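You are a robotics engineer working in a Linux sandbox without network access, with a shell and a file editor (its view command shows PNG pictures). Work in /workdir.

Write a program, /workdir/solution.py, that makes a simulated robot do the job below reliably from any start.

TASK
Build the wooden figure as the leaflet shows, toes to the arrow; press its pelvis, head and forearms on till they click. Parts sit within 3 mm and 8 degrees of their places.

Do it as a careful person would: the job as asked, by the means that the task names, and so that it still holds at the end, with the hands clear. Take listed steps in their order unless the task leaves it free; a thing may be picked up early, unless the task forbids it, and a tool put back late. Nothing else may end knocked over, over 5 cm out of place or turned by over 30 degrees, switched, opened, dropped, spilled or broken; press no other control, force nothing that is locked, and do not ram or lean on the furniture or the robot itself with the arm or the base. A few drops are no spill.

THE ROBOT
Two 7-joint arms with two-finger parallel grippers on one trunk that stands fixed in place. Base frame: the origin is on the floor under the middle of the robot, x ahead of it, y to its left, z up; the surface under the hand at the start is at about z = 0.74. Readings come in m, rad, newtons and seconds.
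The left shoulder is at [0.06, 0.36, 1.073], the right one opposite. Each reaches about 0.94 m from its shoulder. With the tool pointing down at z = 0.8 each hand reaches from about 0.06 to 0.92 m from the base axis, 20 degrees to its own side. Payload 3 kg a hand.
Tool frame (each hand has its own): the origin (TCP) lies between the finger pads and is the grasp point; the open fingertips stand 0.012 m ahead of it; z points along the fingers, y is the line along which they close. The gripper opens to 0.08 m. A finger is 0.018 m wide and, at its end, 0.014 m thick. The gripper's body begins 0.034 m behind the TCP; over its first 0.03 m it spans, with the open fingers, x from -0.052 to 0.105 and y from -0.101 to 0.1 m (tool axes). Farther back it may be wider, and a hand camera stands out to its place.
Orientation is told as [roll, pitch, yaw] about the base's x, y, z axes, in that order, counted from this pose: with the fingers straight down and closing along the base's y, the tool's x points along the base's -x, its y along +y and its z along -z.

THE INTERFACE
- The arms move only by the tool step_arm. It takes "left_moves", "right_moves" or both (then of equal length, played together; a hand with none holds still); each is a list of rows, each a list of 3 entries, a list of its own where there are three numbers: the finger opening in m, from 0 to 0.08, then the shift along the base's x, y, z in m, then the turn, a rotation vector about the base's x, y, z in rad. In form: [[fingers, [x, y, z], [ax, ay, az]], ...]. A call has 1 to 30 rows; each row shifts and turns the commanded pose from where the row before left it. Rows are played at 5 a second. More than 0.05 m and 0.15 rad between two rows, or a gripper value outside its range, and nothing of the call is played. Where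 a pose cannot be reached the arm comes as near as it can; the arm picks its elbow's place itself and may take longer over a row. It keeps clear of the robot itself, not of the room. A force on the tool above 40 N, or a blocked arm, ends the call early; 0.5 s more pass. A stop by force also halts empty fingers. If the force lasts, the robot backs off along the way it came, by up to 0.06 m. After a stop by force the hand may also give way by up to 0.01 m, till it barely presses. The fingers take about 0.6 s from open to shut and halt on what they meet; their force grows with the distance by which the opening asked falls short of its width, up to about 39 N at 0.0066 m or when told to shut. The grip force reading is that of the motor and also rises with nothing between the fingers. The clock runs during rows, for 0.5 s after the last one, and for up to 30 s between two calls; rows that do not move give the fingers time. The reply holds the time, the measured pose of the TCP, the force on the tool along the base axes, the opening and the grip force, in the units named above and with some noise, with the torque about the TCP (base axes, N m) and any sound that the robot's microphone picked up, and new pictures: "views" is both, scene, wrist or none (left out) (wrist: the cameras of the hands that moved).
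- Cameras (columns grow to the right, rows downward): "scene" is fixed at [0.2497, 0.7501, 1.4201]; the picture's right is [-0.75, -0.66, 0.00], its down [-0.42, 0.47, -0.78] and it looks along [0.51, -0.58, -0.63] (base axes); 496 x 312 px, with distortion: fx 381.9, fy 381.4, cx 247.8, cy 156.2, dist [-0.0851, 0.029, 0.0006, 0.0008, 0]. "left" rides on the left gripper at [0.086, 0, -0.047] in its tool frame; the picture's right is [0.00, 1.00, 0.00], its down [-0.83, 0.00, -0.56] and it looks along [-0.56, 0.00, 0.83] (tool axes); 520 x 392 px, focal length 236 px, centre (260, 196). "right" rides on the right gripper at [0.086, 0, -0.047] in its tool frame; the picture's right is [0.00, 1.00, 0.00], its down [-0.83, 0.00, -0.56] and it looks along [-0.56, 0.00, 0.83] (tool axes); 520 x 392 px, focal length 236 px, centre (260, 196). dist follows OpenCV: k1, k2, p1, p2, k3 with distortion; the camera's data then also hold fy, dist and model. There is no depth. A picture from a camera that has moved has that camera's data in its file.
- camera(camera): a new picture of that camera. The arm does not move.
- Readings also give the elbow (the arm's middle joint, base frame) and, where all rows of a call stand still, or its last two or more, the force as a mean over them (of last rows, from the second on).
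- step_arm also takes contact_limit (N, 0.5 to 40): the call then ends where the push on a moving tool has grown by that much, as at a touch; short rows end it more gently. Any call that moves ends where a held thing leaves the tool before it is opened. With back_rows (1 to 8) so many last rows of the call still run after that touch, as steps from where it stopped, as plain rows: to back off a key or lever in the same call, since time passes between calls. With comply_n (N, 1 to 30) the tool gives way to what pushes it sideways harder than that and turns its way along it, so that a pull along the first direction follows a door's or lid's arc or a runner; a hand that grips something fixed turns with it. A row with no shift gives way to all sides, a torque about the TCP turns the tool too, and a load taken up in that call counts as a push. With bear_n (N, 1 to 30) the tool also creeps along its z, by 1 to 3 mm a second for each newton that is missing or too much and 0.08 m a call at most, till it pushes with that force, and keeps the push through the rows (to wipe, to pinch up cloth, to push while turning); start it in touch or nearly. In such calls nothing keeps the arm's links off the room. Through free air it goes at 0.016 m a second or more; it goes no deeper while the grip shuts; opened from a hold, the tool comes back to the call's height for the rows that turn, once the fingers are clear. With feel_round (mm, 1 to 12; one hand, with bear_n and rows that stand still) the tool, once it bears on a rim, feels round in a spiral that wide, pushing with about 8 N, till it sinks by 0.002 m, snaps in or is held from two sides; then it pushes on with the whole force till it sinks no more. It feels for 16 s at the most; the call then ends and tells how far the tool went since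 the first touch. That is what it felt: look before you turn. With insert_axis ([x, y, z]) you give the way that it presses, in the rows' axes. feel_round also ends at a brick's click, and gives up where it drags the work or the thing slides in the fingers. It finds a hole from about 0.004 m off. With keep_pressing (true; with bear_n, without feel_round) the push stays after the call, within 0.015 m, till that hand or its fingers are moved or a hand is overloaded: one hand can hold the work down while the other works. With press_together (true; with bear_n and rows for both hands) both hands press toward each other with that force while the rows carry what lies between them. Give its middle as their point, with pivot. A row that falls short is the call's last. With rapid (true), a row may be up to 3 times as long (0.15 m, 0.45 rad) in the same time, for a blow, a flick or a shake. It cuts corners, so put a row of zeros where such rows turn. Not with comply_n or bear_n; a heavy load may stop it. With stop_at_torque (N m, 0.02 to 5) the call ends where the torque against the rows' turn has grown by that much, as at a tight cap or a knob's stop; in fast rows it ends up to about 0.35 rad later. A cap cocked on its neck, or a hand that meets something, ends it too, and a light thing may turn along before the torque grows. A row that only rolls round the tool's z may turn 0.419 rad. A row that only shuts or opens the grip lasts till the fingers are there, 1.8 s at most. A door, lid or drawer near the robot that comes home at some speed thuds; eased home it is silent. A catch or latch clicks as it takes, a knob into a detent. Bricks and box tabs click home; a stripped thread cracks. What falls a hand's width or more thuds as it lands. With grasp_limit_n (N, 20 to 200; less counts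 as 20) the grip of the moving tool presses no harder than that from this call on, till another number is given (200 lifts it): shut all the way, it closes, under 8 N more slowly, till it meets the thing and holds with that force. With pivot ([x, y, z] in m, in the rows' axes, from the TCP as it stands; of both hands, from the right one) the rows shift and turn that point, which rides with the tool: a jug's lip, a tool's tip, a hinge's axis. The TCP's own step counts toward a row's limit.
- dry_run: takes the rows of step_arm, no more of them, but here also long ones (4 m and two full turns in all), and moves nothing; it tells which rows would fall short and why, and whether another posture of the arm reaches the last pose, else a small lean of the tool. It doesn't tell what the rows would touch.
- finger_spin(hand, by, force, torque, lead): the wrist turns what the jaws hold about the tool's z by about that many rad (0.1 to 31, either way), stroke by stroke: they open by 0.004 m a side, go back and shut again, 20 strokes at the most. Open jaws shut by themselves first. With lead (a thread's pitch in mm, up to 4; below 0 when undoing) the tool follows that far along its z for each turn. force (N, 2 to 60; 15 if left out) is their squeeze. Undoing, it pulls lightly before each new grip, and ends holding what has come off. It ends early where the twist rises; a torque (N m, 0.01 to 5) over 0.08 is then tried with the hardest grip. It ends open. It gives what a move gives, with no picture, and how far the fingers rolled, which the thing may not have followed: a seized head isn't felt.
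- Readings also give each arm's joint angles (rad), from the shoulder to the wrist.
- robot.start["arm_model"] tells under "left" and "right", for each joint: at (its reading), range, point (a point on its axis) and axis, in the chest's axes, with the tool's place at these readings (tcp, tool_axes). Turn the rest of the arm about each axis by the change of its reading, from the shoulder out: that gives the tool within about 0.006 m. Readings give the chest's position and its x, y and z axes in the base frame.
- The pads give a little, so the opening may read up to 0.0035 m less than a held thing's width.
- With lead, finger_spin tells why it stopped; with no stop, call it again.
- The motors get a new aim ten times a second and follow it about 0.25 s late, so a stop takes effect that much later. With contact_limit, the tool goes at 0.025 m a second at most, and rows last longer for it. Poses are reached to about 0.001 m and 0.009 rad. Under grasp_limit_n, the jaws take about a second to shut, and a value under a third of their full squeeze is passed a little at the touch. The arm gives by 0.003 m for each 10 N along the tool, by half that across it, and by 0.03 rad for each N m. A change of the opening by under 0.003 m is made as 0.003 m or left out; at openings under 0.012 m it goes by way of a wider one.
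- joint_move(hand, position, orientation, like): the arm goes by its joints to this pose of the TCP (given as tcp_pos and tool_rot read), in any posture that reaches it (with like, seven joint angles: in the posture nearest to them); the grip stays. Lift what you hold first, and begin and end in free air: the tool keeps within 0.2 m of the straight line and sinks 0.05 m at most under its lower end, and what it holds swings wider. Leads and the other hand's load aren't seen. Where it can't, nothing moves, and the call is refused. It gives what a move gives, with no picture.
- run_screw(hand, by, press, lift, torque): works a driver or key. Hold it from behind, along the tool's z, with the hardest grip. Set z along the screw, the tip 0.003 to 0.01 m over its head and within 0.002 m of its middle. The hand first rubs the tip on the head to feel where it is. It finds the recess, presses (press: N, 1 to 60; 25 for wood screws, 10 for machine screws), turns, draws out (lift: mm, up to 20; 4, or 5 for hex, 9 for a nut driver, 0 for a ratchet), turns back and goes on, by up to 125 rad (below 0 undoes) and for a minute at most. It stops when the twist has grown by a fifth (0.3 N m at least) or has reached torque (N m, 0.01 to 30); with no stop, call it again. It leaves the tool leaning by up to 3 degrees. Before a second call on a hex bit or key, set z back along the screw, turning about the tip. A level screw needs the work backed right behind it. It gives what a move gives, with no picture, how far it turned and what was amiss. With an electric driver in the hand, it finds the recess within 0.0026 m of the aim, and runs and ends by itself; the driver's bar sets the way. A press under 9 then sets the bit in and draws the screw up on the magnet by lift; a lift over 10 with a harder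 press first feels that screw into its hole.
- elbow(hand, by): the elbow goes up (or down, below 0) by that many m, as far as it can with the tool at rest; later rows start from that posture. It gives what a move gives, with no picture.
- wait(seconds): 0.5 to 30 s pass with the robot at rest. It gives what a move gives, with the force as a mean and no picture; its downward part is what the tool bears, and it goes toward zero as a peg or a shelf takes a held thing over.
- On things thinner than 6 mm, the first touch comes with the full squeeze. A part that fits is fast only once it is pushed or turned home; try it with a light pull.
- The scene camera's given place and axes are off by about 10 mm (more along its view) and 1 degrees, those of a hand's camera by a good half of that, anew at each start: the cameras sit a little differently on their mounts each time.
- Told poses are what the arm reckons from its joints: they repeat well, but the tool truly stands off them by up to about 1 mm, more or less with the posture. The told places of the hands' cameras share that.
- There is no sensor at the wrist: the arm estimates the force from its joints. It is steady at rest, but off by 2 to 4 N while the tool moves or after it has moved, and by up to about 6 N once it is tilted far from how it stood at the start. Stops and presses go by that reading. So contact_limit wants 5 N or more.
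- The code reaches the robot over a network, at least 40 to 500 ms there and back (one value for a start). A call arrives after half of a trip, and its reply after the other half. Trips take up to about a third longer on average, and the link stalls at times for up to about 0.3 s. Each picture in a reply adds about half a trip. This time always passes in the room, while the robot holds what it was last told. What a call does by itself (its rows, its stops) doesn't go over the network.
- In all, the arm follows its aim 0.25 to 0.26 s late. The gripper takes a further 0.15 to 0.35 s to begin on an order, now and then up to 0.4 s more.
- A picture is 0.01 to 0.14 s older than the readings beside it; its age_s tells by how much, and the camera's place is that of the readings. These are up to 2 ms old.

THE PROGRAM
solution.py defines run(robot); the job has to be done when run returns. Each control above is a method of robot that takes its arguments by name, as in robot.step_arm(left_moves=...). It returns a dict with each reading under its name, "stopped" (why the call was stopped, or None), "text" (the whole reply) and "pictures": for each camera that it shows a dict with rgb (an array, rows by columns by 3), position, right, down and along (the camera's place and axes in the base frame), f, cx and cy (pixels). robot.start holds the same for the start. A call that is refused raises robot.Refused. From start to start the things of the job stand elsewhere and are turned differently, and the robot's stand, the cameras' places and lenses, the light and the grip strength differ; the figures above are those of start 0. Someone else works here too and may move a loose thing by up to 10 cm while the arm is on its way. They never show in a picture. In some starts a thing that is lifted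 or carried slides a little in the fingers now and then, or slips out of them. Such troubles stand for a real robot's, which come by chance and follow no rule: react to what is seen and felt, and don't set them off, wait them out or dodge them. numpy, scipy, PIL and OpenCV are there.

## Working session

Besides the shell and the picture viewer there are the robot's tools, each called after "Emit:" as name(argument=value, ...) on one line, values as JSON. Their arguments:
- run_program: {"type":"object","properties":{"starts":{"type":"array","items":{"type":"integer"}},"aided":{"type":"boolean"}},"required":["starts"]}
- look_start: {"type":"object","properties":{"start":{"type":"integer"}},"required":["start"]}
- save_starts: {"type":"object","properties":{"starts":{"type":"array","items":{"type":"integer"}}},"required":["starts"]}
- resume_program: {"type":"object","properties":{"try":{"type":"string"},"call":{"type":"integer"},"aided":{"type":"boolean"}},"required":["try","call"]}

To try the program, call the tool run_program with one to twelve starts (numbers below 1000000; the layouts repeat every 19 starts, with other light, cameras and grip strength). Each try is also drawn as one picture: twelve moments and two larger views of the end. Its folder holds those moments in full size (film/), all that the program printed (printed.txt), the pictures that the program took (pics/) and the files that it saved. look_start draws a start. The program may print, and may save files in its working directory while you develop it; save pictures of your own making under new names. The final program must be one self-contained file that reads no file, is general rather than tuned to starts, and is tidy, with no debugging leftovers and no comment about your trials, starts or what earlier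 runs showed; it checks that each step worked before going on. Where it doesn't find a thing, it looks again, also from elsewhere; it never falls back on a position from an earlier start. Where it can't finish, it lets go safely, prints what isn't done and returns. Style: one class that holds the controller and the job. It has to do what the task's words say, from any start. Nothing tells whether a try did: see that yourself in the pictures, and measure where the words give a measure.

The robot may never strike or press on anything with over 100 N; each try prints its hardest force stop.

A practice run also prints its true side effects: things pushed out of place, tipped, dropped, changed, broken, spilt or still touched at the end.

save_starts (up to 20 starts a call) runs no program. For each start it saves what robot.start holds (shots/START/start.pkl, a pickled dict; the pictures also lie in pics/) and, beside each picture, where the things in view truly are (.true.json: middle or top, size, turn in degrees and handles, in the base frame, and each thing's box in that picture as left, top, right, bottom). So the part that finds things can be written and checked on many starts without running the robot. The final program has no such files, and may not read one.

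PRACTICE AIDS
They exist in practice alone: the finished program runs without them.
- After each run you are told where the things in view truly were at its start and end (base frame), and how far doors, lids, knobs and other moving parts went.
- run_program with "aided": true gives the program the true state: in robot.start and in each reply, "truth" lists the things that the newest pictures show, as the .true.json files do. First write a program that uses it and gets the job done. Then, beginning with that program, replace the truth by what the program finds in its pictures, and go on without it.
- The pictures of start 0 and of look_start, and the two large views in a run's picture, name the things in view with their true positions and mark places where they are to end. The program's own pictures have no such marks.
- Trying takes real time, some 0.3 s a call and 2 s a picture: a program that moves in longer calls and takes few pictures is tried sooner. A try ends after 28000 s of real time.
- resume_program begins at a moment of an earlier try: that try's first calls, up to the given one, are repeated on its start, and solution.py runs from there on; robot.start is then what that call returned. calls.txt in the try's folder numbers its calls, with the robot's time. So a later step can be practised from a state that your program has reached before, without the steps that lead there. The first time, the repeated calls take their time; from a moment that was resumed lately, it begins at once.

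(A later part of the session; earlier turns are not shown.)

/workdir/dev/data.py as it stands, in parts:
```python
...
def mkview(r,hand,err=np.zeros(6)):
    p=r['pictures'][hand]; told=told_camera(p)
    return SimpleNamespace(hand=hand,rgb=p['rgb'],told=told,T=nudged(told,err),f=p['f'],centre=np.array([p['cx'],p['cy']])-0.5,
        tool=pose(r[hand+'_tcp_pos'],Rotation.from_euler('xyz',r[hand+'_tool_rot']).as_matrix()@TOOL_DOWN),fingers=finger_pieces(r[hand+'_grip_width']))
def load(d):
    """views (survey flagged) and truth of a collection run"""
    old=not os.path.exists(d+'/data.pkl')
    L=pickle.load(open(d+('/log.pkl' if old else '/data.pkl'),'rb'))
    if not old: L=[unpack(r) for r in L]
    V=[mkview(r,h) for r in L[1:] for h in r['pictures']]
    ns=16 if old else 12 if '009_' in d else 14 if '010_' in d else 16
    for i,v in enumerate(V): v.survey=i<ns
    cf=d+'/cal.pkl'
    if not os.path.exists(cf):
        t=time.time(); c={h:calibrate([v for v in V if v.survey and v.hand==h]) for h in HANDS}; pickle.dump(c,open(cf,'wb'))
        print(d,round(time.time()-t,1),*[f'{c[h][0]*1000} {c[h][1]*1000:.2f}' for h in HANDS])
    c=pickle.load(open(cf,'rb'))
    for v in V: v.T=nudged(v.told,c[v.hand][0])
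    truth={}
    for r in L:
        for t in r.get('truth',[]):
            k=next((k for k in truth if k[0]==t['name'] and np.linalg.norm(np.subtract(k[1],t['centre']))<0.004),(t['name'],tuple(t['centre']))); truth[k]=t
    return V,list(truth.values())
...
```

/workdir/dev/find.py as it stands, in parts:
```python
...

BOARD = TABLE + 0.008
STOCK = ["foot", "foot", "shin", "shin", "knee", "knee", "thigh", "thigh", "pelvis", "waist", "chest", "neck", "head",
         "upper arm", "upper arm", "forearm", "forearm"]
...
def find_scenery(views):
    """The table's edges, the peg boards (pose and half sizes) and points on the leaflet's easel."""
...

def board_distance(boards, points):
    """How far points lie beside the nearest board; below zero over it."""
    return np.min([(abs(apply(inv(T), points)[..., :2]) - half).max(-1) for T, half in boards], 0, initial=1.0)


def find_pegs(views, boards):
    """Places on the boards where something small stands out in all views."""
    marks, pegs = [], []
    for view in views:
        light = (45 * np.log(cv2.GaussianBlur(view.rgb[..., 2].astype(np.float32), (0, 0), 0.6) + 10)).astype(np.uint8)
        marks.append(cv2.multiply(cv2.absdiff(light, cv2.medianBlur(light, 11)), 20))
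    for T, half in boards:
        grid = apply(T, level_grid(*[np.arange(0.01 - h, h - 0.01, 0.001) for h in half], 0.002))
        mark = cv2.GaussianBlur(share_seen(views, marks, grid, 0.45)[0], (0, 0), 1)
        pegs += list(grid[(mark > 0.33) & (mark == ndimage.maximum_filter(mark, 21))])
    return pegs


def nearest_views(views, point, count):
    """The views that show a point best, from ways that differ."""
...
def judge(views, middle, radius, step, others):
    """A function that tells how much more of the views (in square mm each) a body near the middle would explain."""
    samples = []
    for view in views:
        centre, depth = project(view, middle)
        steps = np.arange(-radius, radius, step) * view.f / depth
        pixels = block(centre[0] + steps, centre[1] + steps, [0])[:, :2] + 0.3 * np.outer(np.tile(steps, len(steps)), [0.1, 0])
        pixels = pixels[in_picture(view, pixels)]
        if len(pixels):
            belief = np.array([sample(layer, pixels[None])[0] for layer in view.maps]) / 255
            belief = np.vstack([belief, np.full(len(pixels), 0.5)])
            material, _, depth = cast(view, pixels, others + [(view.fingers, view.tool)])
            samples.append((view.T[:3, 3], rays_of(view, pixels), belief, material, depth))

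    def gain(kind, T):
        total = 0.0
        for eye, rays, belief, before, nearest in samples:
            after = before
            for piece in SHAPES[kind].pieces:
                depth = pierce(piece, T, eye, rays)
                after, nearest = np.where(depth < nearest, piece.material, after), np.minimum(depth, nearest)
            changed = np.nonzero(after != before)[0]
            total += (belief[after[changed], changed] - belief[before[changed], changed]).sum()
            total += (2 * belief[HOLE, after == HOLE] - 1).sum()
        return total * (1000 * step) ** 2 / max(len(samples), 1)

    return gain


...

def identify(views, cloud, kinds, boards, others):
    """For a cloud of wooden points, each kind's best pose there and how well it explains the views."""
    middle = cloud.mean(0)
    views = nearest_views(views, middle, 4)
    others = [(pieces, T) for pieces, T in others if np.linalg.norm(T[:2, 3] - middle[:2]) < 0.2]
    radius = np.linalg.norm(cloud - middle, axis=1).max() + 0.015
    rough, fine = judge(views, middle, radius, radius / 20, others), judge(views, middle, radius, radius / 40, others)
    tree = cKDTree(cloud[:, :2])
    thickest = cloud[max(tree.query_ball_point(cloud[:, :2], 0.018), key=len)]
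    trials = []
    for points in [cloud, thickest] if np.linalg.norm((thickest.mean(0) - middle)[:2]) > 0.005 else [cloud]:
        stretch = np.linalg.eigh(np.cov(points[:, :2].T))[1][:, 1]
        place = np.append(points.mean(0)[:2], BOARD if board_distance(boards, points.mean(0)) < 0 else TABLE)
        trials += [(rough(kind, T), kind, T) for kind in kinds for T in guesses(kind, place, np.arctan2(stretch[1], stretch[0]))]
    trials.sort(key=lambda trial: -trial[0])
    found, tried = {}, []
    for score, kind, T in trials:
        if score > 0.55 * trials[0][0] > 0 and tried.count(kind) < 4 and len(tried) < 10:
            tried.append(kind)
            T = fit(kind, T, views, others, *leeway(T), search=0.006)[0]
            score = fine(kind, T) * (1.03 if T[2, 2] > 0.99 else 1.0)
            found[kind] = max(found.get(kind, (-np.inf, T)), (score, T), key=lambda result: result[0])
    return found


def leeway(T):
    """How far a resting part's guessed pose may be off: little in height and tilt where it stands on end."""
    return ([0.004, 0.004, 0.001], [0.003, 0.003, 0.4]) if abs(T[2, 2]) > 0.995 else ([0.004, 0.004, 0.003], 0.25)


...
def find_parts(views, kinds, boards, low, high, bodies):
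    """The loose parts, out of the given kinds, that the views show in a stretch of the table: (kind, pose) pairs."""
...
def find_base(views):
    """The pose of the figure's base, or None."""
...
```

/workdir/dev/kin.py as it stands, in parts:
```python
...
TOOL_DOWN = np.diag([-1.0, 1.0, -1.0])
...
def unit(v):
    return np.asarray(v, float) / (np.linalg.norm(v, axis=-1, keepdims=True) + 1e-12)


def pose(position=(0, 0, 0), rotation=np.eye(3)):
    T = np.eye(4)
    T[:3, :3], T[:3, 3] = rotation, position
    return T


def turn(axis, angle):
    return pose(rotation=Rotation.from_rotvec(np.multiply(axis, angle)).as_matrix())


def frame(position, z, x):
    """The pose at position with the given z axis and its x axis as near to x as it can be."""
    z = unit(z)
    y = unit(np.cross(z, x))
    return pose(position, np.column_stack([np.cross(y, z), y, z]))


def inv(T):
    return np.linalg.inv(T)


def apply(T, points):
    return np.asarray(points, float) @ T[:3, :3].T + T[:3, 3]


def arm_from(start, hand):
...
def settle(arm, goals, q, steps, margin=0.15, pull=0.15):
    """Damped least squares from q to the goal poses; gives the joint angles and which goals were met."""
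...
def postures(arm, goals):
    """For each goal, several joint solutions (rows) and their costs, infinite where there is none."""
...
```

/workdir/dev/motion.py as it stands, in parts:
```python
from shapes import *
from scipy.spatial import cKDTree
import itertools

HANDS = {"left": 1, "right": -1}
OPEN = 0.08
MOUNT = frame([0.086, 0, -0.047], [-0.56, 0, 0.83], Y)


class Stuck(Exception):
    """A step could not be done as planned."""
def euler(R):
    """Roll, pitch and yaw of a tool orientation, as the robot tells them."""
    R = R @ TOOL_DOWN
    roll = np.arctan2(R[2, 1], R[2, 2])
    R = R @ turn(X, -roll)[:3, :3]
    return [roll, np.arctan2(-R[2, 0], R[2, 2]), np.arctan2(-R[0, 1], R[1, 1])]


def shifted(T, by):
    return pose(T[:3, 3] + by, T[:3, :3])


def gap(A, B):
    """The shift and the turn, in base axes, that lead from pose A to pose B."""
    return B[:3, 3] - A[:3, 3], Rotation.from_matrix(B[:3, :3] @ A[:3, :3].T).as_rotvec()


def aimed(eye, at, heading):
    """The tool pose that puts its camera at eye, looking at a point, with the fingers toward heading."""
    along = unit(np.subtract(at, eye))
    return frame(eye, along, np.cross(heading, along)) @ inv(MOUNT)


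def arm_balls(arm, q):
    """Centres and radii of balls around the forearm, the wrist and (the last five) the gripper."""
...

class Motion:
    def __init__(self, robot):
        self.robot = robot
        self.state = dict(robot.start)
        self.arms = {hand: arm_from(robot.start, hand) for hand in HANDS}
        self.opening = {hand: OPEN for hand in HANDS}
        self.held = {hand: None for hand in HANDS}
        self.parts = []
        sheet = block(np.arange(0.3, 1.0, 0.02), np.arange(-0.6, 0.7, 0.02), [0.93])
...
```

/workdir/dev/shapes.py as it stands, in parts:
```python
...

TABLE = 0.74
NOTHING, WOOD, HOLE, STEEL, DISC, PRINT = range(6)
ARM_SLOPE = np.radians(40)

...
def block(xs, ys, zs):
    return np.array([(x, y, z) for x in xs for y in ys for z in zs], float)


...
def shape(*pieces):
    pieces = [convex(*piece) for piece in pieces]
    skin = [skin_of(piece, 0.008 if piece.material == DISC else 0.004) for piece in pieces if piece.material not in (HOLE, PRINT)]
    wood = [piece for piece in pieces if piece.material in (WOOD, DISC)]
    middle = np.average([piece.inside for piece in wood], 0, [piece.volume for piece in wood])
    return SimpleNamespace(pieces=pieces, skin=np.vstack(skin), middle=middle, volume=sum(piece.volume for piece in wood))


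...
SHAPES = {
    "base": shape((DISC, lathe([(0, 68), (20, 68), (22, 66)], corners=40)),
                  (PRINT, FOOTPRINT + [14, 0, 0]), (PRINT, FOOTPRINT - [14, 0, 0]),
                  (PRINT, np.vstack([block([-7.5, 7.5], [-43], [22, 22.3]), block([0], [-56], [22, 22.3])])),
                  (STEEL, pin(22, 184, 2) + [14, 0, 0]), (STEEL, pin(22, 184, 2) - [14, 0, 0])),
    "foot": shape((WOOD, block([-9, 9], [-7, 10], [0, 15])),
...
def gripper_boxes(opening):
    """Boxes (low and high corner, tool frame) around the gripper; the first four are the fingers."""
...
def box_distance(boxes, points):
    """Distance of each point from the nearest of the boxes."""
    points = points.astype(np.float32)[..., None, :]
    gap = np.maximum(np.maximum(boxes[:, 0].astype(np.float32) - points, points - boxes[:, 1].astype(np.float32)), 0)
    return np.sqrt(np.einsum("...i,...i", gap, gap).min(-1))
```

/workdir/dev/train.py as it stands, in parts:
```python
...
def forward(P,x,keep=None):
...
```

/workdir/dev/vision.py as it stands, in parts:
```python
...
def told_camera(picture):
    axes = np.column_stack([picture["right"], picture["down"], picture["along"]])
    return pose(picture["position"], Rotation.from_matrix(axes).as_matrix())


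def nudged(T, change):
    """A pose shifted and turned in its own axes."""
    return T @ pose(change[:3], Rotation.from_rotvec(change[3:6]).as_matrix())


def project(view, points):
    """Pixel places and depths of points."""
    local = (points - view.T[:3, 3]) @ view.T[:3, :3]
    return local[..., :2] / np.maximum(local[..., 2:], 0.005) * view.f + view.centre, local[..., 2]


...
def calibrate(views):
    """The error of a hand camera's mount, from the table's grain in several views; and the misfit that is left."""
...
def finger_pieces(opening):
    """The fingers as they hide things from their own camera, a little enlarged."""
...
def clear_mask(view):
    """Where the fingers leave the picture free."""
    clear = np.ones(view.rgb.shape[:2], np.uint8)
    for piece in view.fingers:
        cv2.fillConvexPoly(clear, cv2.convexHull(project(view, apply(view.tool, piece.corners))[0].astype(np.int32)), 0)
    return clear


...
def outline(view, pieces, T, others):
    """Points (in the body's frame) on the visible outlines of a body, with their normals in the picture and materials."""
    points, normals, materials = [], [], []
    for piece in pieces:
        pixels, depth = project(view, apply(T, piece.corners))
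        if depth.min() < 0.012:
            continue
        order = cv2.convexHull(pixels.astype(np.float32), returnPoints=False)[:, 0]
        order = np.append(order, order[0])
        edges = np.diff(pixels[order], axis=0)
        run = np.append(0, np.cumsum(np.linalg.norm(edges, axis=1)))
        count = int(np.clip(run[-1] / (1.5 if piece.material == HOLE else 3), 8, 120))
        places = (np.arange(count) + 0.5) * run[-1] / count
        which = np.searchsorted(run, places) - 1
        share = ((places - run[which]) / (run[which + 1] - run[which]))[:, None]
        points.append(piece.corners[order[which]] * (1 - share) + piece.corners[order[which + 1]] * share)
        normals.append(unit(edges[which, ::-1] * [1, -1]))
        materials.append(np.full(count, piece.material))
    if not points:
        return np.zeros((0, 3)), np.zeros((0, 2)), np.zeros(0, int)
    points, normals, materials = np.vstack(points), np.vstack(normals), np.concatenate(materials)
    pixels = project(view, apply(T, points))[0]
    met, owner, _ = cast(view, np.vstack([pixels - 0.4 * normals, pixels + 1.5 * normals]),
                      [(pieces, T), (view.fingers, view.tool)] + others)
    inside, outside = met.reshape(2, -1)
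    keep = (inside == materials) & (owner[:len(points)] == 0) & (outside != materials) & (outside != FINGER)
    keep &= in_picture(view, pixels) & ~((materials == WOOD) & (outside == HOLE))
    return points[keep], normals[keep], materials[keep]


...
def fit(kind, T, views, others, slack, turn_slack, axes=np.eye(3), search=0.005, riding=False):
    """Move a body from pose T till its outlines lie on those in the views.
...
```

```bash
cd /workdir; python - <<'E'
s=open('/workdir/dev/motion.py').read()
s=s[:s.index('class Motion')].replace("from scipy.spatial import cKDTree\n","from scipy.spatial import cKDTree\nfrom scipy.sparse.csgraph import dijkstra\n")
s+='''def other(hand):
    return "right" if hand == "left" else "left"


def backed(T, by):
    """A tool pose drawn back along the fingers."""
    return T @ pose([0, 0, -by])


class Motion:
    def __init__(self, robot):
        self.robot = robot
        self.state = dict(robot.start)
        self.arms = {hand: arm_from(robot.start, hand) for hand in HANDS}
        self.opening = {hand: OPEN for hand in HANDS}
        self.held = {hand: None for hand in HANDS}
        self.trail = {hand: [self.joints(hand)] for hand in HANDS}
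        self.parking = {}
        for hand, side in HANDS.items():
            q, cost = postures(self.arms[hand], frame([0.34, 0.38 * side, 1.14], -Z, -X)[None])
            self.parking[hand] = q[0, cost.argmin()]
        self.random = np.random.default_rng(0)
        self.parts, self.boards = [], []
        self.mount_error = {hand: np.zeros(6) for hand in HANDS}
        self.fixtures = block(np.arange(0.3, 1.0, 0.02), np.arange(-0.6, 0.7, 0.02), [TABLE + 0.19])
        self.fixtures[(self.fixtures[:, 0] > 0.75) & (self.fixtures[:, 1] > -0.05), 2] = TABLE + 0.25
        self.front, self.back, self.end = 0.3, 1.0, -0.52

    # ---- moving ----

    def call(self, control, **arguments):
        reply = getattr(self.robot, control)(**arguments)
        self.state.update(reply)
        return reply

    def tool(self, hand):
        rotation = Rotation.from_euler("xyz", self.state[hand + "_tool_rot"]).as_matrix()
        return pose(self.state[hand + "_tcp_pos"], rotation @ TOOL_DOWN)

    def joints(self, hand):
        return np.array(self.state[hand + "_joint angles"])

    def width(self, hand):
        return self.state[hand + "_grip_width"]

    def rows(self, hand, goals, step):
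        """Rows that lead the tool from pose to pose in straight lines."""
        rows = []
        for here, goal in zip([self.tool(hand)] + goals, goals):
            shift, twist = gap(here, goal)
            count = min(int(max(np.linalg.norm(shift) / step, np.linalg.norm(twist) / 0.08)) + 1, 29 // len(goals))
            rows += [[self.opening[hand], list(shift / count), list(twist / count)]] * count
        return rows + [[self.opening[hand], [0, 0, 0], [0, 0, 0]]]

    def slide(self, hand, *goals, step=0.015, **options):
        return self.call("step_arm", **{hand + "_moves": self.rows(hand, list(goals), step)}, **options)

    def fingers(self, hand, opening, rows=3, **options):
        self.opening[hand] = opening
        return self.call("step_arm", **{hand + "_moves": [[opening, [0, 0, 0], [0, 0, 0]]] * rows}, **options)

    def standing(self, *ignored):
        """The parts whose places are known and that are in no hand."""
        return [part for part in self.parts if part.T is not None and part not in ignored + tuple(self.held.values())]

    def obstacles(self, *ignored):
        return np.vstack([self.fixtures] + [apply(part.T, SHAPES[part.kind].skin) for part in self.standing(*ignored)])

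    def wall_distance(self, points):
        return np.minimum(self.back - points[..., 0], points[..., 1] - self.end + WALL_GAP)

    def gripper_room(self, tools, opening, points):
        """How far the gripper stays from the points, the table and the walls at each tool pose, up to 3 cm."""
        tools, boxes = np.array(tools), gripper_boxes(opening)
        corners = np.vstack([block(*box.T) for box in boxes])
        low, high = corners.min(0) - 0.03, corners.max(0) + 0.03
        middle = tools[:, :3, 3] - 0.08 * tools[:, :3, 2]
        points = points[((points > middle.min(0) - 0.19) & (points < middle.max(0) + 0.19)).all(1)]
        room = []
        for T in tools:
            local, placed = (points - T[:3, 3]) @ T[:3, :3], apply(T, corners)
            local = local[((local > low) & (local < high)).all(1)]
            ground = np.where(board_distance(self.boards, placed) < 0.002, BOARD, TABLE)
            room.append(min(box_distance(boxes, local).min(initial=0.03), (placed[:, 2] - ground).min() + 0.002,
                            self.wall_distance(placed).min() - 0.005))
        return np.array(room)

    def arm_room(self, hand, q, tree):
        """How far the arm behind the gripper stays from obstacles, walls and the other arm in each posture."""
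        centres, radii, _ = arm_balls(self.arms[hand], q)
        second = other(hand)
        aside = self.joints(second) if self.held[second] else self.parking[second]
        apart = np.linalg.norm(centres[:, :, None] - arm_balls(self.arms[second], aside[None])[0], axis=-1) - radii[:, None] - radii
        centres, radii = centres[:, :-5], radii[:-5]
        near = np.minimum(tree.query(centres, distance_upper_bound=0.12)[0], self.wall_distance(centres))
        near = np.minimum(near, centres[..., 2] - BOARD)
        return np.minimum((near - radii).min(1), apart.min((1, 2)))

    def room(self, hand, q, points, tree):
        """How far the whole arm, with what it holds, stays from everything in each posture."""
        tools = forward(self.arms[hand], q)[2]
        room = np.minimum(self.arm_room(hand, q, tree), self.gripper_room(tools, self.width(hand), points))
        part = self.held[hand]
        if part:
            skin = apply(part.grip, SHAPES[part.kind].skin[::3]) @ tools[:, :3, :3].transpose(0, 2, 1) + tools[:, None, :3, 3]
            near = np.minimum(tree.query(skin, distance_upper_bound=0.03)[0], skin[..., 2] - BOARD)
            room = np.minimum(room, near.min(1))
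            if part.kind == "base":
                room[(tools @ part.grip)[:, 2, 2] < 0.96] = -1
        return room

    def reach(self, hand, chains, tree):
        """For each chain of nearby tool poses, the best posture at its first pose and its cost (infinite: none)."""
        arm, chains = self.arms[hand], np.array(chains)
        q, cost = postures(arm, chains[:, 0])
        cost = cost + 0.05 * abs(q - self.joints(hand)).max(2)
        which = np.nonzero(np.isfinite(cost))
        if len(which[0]):
            following = q[which]
            fine = self.arm_room(hand, following, tree) > 0.012
            for k in range(1, chains.shape[1]):
                before = following
                following, met = settle(arm, chains[which[0], k], before, 7, margin=0.08, pull=0.0)
                fine &= met & (abs(following - before).max(1) < 0.7) & (self.arm_room(hand, following, tree) > 0.005)
            cost[which] = np.where(fine, cost[which], np.inf)
        best = cost.argmin(1)
        return q[np.arange(len(q)), best], cost.min(1)

    def waypoints(self, hand, start, goal):
        """The start, the goal, and raised, withdrawn or earlier postures to go by."""
        arm, seeds, vias = self.arms[hand], [], []
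        for q, T in zip((start, goal), forward(arm, np.array([start, goal]))[2]):
            inward = unit((arm["points"][0] - T[:3, 3]) * [1, 1, 0])
            for back, rise, draw in ((0.05, 0.02, 0), (0, 0.08, 0), (0.03, 0.16, 0.03), (0.08, 0.05, 0.1), (0, 0.27, 0.12)):
                vias.append(shifted(backed(T, back), rise * Z + draw * inward))
                seeds.append(q)
        q, met = settle(arm, np.array(vias), np.array(seeds), 12, margin=0.1, pull=0.0)
        hubs = start + self.random.uniform(0, 1, (16, 7)) * (goal - start)
        hubs[:, :4] += self.random.uniform(0.3, 1, (16, 1)) * ([0.0, -0.3, 0.0, 2.0] - hubs[:, :4])
        return np.vstack([start, goal, q[met], hubs, self.parking[hand], *self.trail[hand][-5:]])

    def passable(self, hand, ends, rooms, points, tree):
        """Whether the joints can go straight from one posture to another; rooms tell how tight the two ends are."""
        count = int(np.clip(np.linalg.norm((ends[1] - ends[0]) * [40, 40, 30, 30, 18, 18, 8]), 4, 60))
        q, steps = np.linspace(*ends, count), np.arange(count)
        track = forward(self.arms[hand], q)[2][:, :3, 3]
        swing = np.linalg.norm(track - np.linspace(track[0], track[-1], count), axis=1).max()
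        need = np.minimum(0.8 * rooms[0] + 0.002 * (steps - 1), 0.8 * rooms[1] + 0.002 * (steps[::-1] - 1))
        need = np.clip(need, min(0.003, rooms.min() - 0.001), 0.02)
        return (swing < 0.19 and track[:, 2].min() > track[[0, -1], 2].min() - 0.04
                and all((self.room(hand, q[k::3], points, tree) >= need[k::3]).all() for k in range(3)))

    def travel(self, hand, goal, posture=None):
        """Go to a tool pose in free air by the joints, round whatever is in the way; an idle other hand goes aside."""
        if not self.held[other(hand)] and posture is not self.parking[hand]:
            self.park(other(hand))
        arm, points = self.arms[hand], self.obstacles()
        tree = cKDTree(points)
        if posture is None:
            (posture,), (cost,) = self.reach(hand, [[goal]], tree)
            if not np.isfinite(cost):
                raise Stuck("a pose is out of reach")
        nodes = self.waypoints(hand, self.joints(hand), posture)
        tools, rooms = forward(arm, nodes)[2], self.room(hand, nodes, points, tree)
        tools[1] = goal
        length, checked, here = abs(nodes[:, None] - nodes).max(2) + 0.7, set(), 0
        length[2:][rooms[2:] < 0.012] = np.inf
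        while here != 1:
            onward, legs = dijkstra(length.T, indices=1, return_predecessors=True)[1], []
            if onward[here] < 0:
                raise Stuck("there is no free way")
            while not legs or legs[-1][1] != 1:
                at = legs[-1][1] if legs else here
                legs.append((at, onward[at]))
            unchecked = [leg for leg in legs if leg not in checked]
            if unchecked:
                leg = unchecked[-1]
                checked.add(leg)
                if not self.passable(hand, nodes[list(leg)], rooms[list(leg)], points, tree):
                    length[leg] = np.inf
                continue
            ahead = onward[here]
            try:
                reply = self.call("joint_move", hand=hand, position=list(tools[ahead, :3, 3]),
                                  orientation=euler(tools[ahead, :3, :3]), like=list(nodes[ahead]))
            except self.robot.Refused:
                length[here, ahead] = np.inf
                continue
            if reply["stopped"]:
                raise Stuck("the arm was stopped on its way")
            self.trail[hand].append(self.joints(hand))
            here = ahead

    def park(self, hand):
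        if abs(self.joints(hand) - self.parking[hand]).max() > 0.1:
            self.travel(hand, forward(self.arms[hand], self.parking[hand][None])[2][0], self.parking[hand])
'''
s=s.replace('OPEN = 0.08\n','OPEN = 0.08\nWALL_GAP = 0.02\n')
open('/workdir/dev/motion.py','w').write(s)
f=open('/workdir/dev/find.py').read()
a=f.index('def board_distance'); b=f.index('def find_pegs'); bd=f[a:b]; f=f[:a]+f[b:]; f=f.replace('BOARD = TABLE + 0.008\n','')
f=f.replace("others + [(view.fingers, view.tool)]","others + view.hand")
open('/workdir/dev/find.py','w').write(f)
s=open('/workdir/dev/shapes.py').read().replace("TABLE = 0.74\n","TABLE = 0.74\nBOARD = TABLE + 0.008\n")+"\n\n"+bd.rstrip()+"\n"
open('/workdir/dev/shapes.py','w').write(s)
s=open('/workdir/dev/vision.py').read()
s=s.replace("""    for piece in view.fingers:
        cv2.fillConvexPoly(clear, cv2.convexHull(project(view, apply(view.tool, piece.corners))[0].astype(np.int32)), 0)
""","""    for pieces, T in view.hand:
        for piece in pieces:
            cv2.fillConvexPoly(clear, cv2.convexHull(project(view, apply(T, piece.corners))[0].astype(np.int32)), 0)
""").replace("Where the fingers leave the picture free","Where the fingers and their load leave the picture free").replace("[(pieces, T), (view.fingers, view.tool)] + others)","[(pieces, T)] + view.hand + others)")
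open('/workdir/dev/vision.py','w').write(s)
s=open('/workdir/dev/data.py').read()
s=s.replace("    return SimpleNamespace(hand=hand,","    v=SimpleNamespace(side=hand,").replace("fingers=finger_pieces(r[hand+'_grip_width']))","fingers=finger_pieces(r[hand+'_grip_width'])); v.hand=[(v.fingers,v.tool)]; return v").replace("v.hand==h","v.side==h").replace("c[v.hand]","c[v.side]")
open('/workdir/dev/data.py','w').write(s)
E
cat > dev/sight.py <<'E'
from find import *
from net import segment

SURVEY = [((0.40, 0.38, 1.07), (0.58, 0.38), (1, 0)), ((0.36, 0.12, 1.07), (0.50, 0.12), (1, 0.3)),
          ((0.58, 0.04, 1.12), (0.60, 0.28), (0.4, 1)), ((0.58, 0.12, 1.13), (0.74, 0.06), (1, -0.4)),
          ((0.70, 0.20, 1.11), (0.84, 0.10), (1, -0.8)), ((0.66, 0.34, 1.11), (0.79, 0.36), (1, 0.1)),
          ((0.56, 0.44, 1.10), (0.62, 0.24), (0.2, -1)), ((0.56, 0.28, 1.12), (0.52, 0.30), (1, 0.2))]


def new_part(kind, T):
    return SimpleNamespace(identity=object(), kind=kind, T=T, mounted=False)


def placed(part):
    return SHAPES[part.kind].pieces, part.T


class Sight(Motion):
    # ---- seeing ----

    def bodies(self, *ignored):
        second_hand = [(SHAPES[part.kind].pieces, self.tool(hand) @ part.grip) for hand, part in self.held.items()
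                       if part and part not in ignored]
        return [placed(part) for part in self.standing(*ignored)] + second_hand

    def look(self, hand, *goals):
        """Take a picture, after a short move if there is a goal; what the hand holds is measured in it."""
        reply = self.slide(hand, *goals, views="wrist") if goals else self.fingers(hand, self.opening[hand], 1, views="wrist")
        if reply["stopped"]:
            raise Stuck("the hand was stopped on its way")
        picture = reply["pictures"][hand]
        view = SimpleNamespace(rgb=picture["rgb"], maps=segment(picture["rgb"]), told=told_camera(picture), f=picture["f"],
                               centre=np.array([picture["cx"], picture["cy"]]) - 0.5, tool=self.tool(hand))
        view.T = nudged(view.told, self.mount_error[hand])
        view.hand = [(finger_pieces(self.width(hand)), view.tool)]
        part = self.held[hand]
        if part:
            self.measure_grip(hand, view)
            view.hand.append((SHAPES[part.kind].pieces, view.tool @ part.grip))
        view.clear = clear_mask(view)
        return view

    def measure_grip(self, hand, view):
        """Find how the held part sits in the fingers. Its distance from the camera is kept unless it has slid."""
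        part = self.held[hand]
        if self.width(hand) < 0.003:
            raise Stuck(f"the {part.kind} has slipped out")
        middle, others = SHAPES[part.kind].middle, self.bodies(part)
        axes = frame([0, 0, 0], apply(part.grip, middle) - MOUNT[:3, 3], Y)[:3, :3]
        T, share, _ = fit(part.kind, part.grip, [view], others, [0.002, 0.002, 0.0002], 0.02, axes, 0.004, riding=True)
        slid = abs((apply(T, middle) - apply(part.grip, middle)) @ axes[:, 1]) > 0.0012
        if slid or share < 0.75:
            starts = [shifted(part.grip, -drop * view.tool[2, :3] * [1, 0, 1]) for drop in (0, 0.006, 0.012)]
            T, share, _ = max((fit(part.kind, start, [view], others, [0.002, 0.005, 0.004], 0.15, axes, 0.008, riding=True)
                               for start in starts), key=lambda result: result[1] * result[2])
        if share < 0.45:
            raise Stuck(f"the {part.kind} doesn't sit in the fingers as it should")
        part.grip = T

    def overview(self, hand):
        """Views of the table's half on a hand's side."""
        views, mirror = [], np.array([1, HANDS[hand], 1])
        for eye, at, heading in SURVEY:
            for aside in ((0, 0, 0), (-0.04, 0, 0.07), (-0.08, 0.03, 0.14)):
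                goal = aimed((np.add(eye, aside) + self.random.uniform(-0.008, 0.008, 3)) * mirror,
                             np.append(at, TABLE) * mirror, np.append(heading, 0) * mirror)
                if self.gripper_room([goal], OPEN, self.obstacles())[0] > 0.025:
                    try:
                        self.travel(hand, goal)
                    except Stuck:
                        continue
                    views.append(self.look(hand))
                    break
        return views

    def explore(self):
        """Calibrate the hands' cameras and map the table."""
        views = []
        for hand in HANDS:
            seen = self.overview(hand)
            self.mount_error[hand], misfit = calibrate(seen)
            if misfit > 0.001:
                seen += self.overview(hand)
                self.mount_error[hand], misfit = calibrate(seen)
            views += seen
        (self.front, self.back, self.end), self.boards, easel = find_scenery(views)
        self.take_stock(views)
        pegs = find_pegs(views, self.boards)
        taken = cKDTree(self.obstacles()[len(self.fixtures):, :2])
        pegs = [peg for peg in pegs if taken.query(peg[:2])[0] > 0.004]
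        pegs += [part.T[:3, 3] for part in self.standing() if part.T[2, 2] > 0.99 and board_distance(self.boards, part.T[:3, 3]) < 0]
        self.fixtures = np.vstack([easel] + [block([x - 0.001, x + 0.001], [y - 0.001, y + 0.001], BOARD + np.array([0.003, 0.008]))
                                             for x, y, _ in pegs])

    def take_stock(self, views):
        """Find the figure and all loose parts anew."""
        if not self.parts:
            self.parts = [new_part(kind, None) for kind in ["base"] + STOCK]
            self.parts[0].mounted = True
        base = self.parts[0]
        if base not in self.held.values():
            T = find_base(views)
            if T is not None and base.T is not None:
                self.move_figure(T @ inv(base.T))
            base.T = base.T if T is None else T
        loose = [part for part in self.parts if not part.mounted and part not in self.held.values()]
        for part in loose:
            part.T = None
        found = find_parts(views, [part.kind for part in loose], self.boards, (self.front, self.end), (self.back, 0.7), self.bodies())
        for kind, T in found:
            next(part for part in loose if part.kind == kind and part.T is None).T = T

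    def search(self):
        self.take_stock([view for hand in HANDS for view in self.overview(hand)])

    def move_figure(self, change):
        for part in self.parts:
            if part.mounted:
                part.T = change @ part.T

    def recognise(self, part, views):
        """Measure a loose part in close views; it may turn out to be of another kind, or to be gone."""
        others, kind = self.bodies(part), part.kind
        skin = apply(part.T, SHAPES[kind].pieces[0].corners)
        rivals = [p for p in self.parts if not p.mounted and p not in self.held.values()
                  and 0.55 < SHAPES[p.kind].volume / SHAPES[kind].volume < 1.8]
        found = identify(views, apply(part.T, SHAPES[kind].skin), {p.kind for p in rivals}, self.boards, others, [(kind, part.T)])
        best = max(found, key=lambda k: found[k][0] * (1.03 if k == kind else 1), default=None)
        if best is not None:
            T, share, _ = fit(best, found[best][1], views, others, *leeway(found[best][1]), search=0.002)
        if best is None or share < 0.55:
            part.T = None
            raise Stuck(f"the {kind} is not where it was")
        part.T = T
        if best != kind:
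            next(p for p in rivals if p.kind == best).kind, part.kind = kind, best
            raise Stuck(f"what looked like the {kind} is the {best}")

    def measure_mounted(self, part, views):
        """Measure the base or a mounted part in close views; the whole figure is taken to have shifted with it."""
        others, middle = self.bodies(part, *self.held.values()), SHAPES[part.kind].middle
        slack = ([0.003, 0.003, 0.001], [0.004, 0.004, 0.05]) if part.kind == "base" else ([0.003, 0.003, 0.0015], [0.02, 0.02, 0.08])
        T, share, count = fit(part.kind, part.T, views, others, *slack, search=0.006)
        if share < 0.5 or count < 20:
            self.figure_in_doubt = True
            raise Stuck(f"the figure's {part.kind} is not where it was")
        change = pose((apply(T, middle) - apply(part.T, middle)) * [1, 1, 0])
        if part.kind == "base":
            change = pose(T[:3, 3] * [1, 1, 0]) @ turn(Z, gap(part.T, T)[1][2]) @ pose(-part.T[:3, 3] * [1, 1, 0])
        self.move_figure(change)
        part.T = T
E
cat > dev/net.py <<'E'
import pickle, numpy as np, train
P=pickle.load(open('/workdir/dev/net.pkl','rb'))
def segment(rgb):
    p=train.segment(P,rgb); p[1]+=p[2]; return (p*255).clip(0,255).astype(np.uint8)
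E
cp dev/net0.pkl dev/net.pkl; python - <<'E'
s=open('/workdir/dev/find.py').read()
s=s.replace("def identify(views, cloud, kinds, boards, others):","def identify(views, cloud, kinds, boards, others, expected=()):").replace("    trials = []\n","    trials = [(rough(kind, T), kind, T) for kind, T in expected]\n")
s=s.replace("    views = nearest_views(views, middle, 4)\n    others =","    views = nearest_views(views, middle, 4) or views\n    others =")
open('/workdir/dev/find.py','w').write(s)
E
tail -1 /tmp/tr1.txt
```

```text
5000 0.1793 295
```

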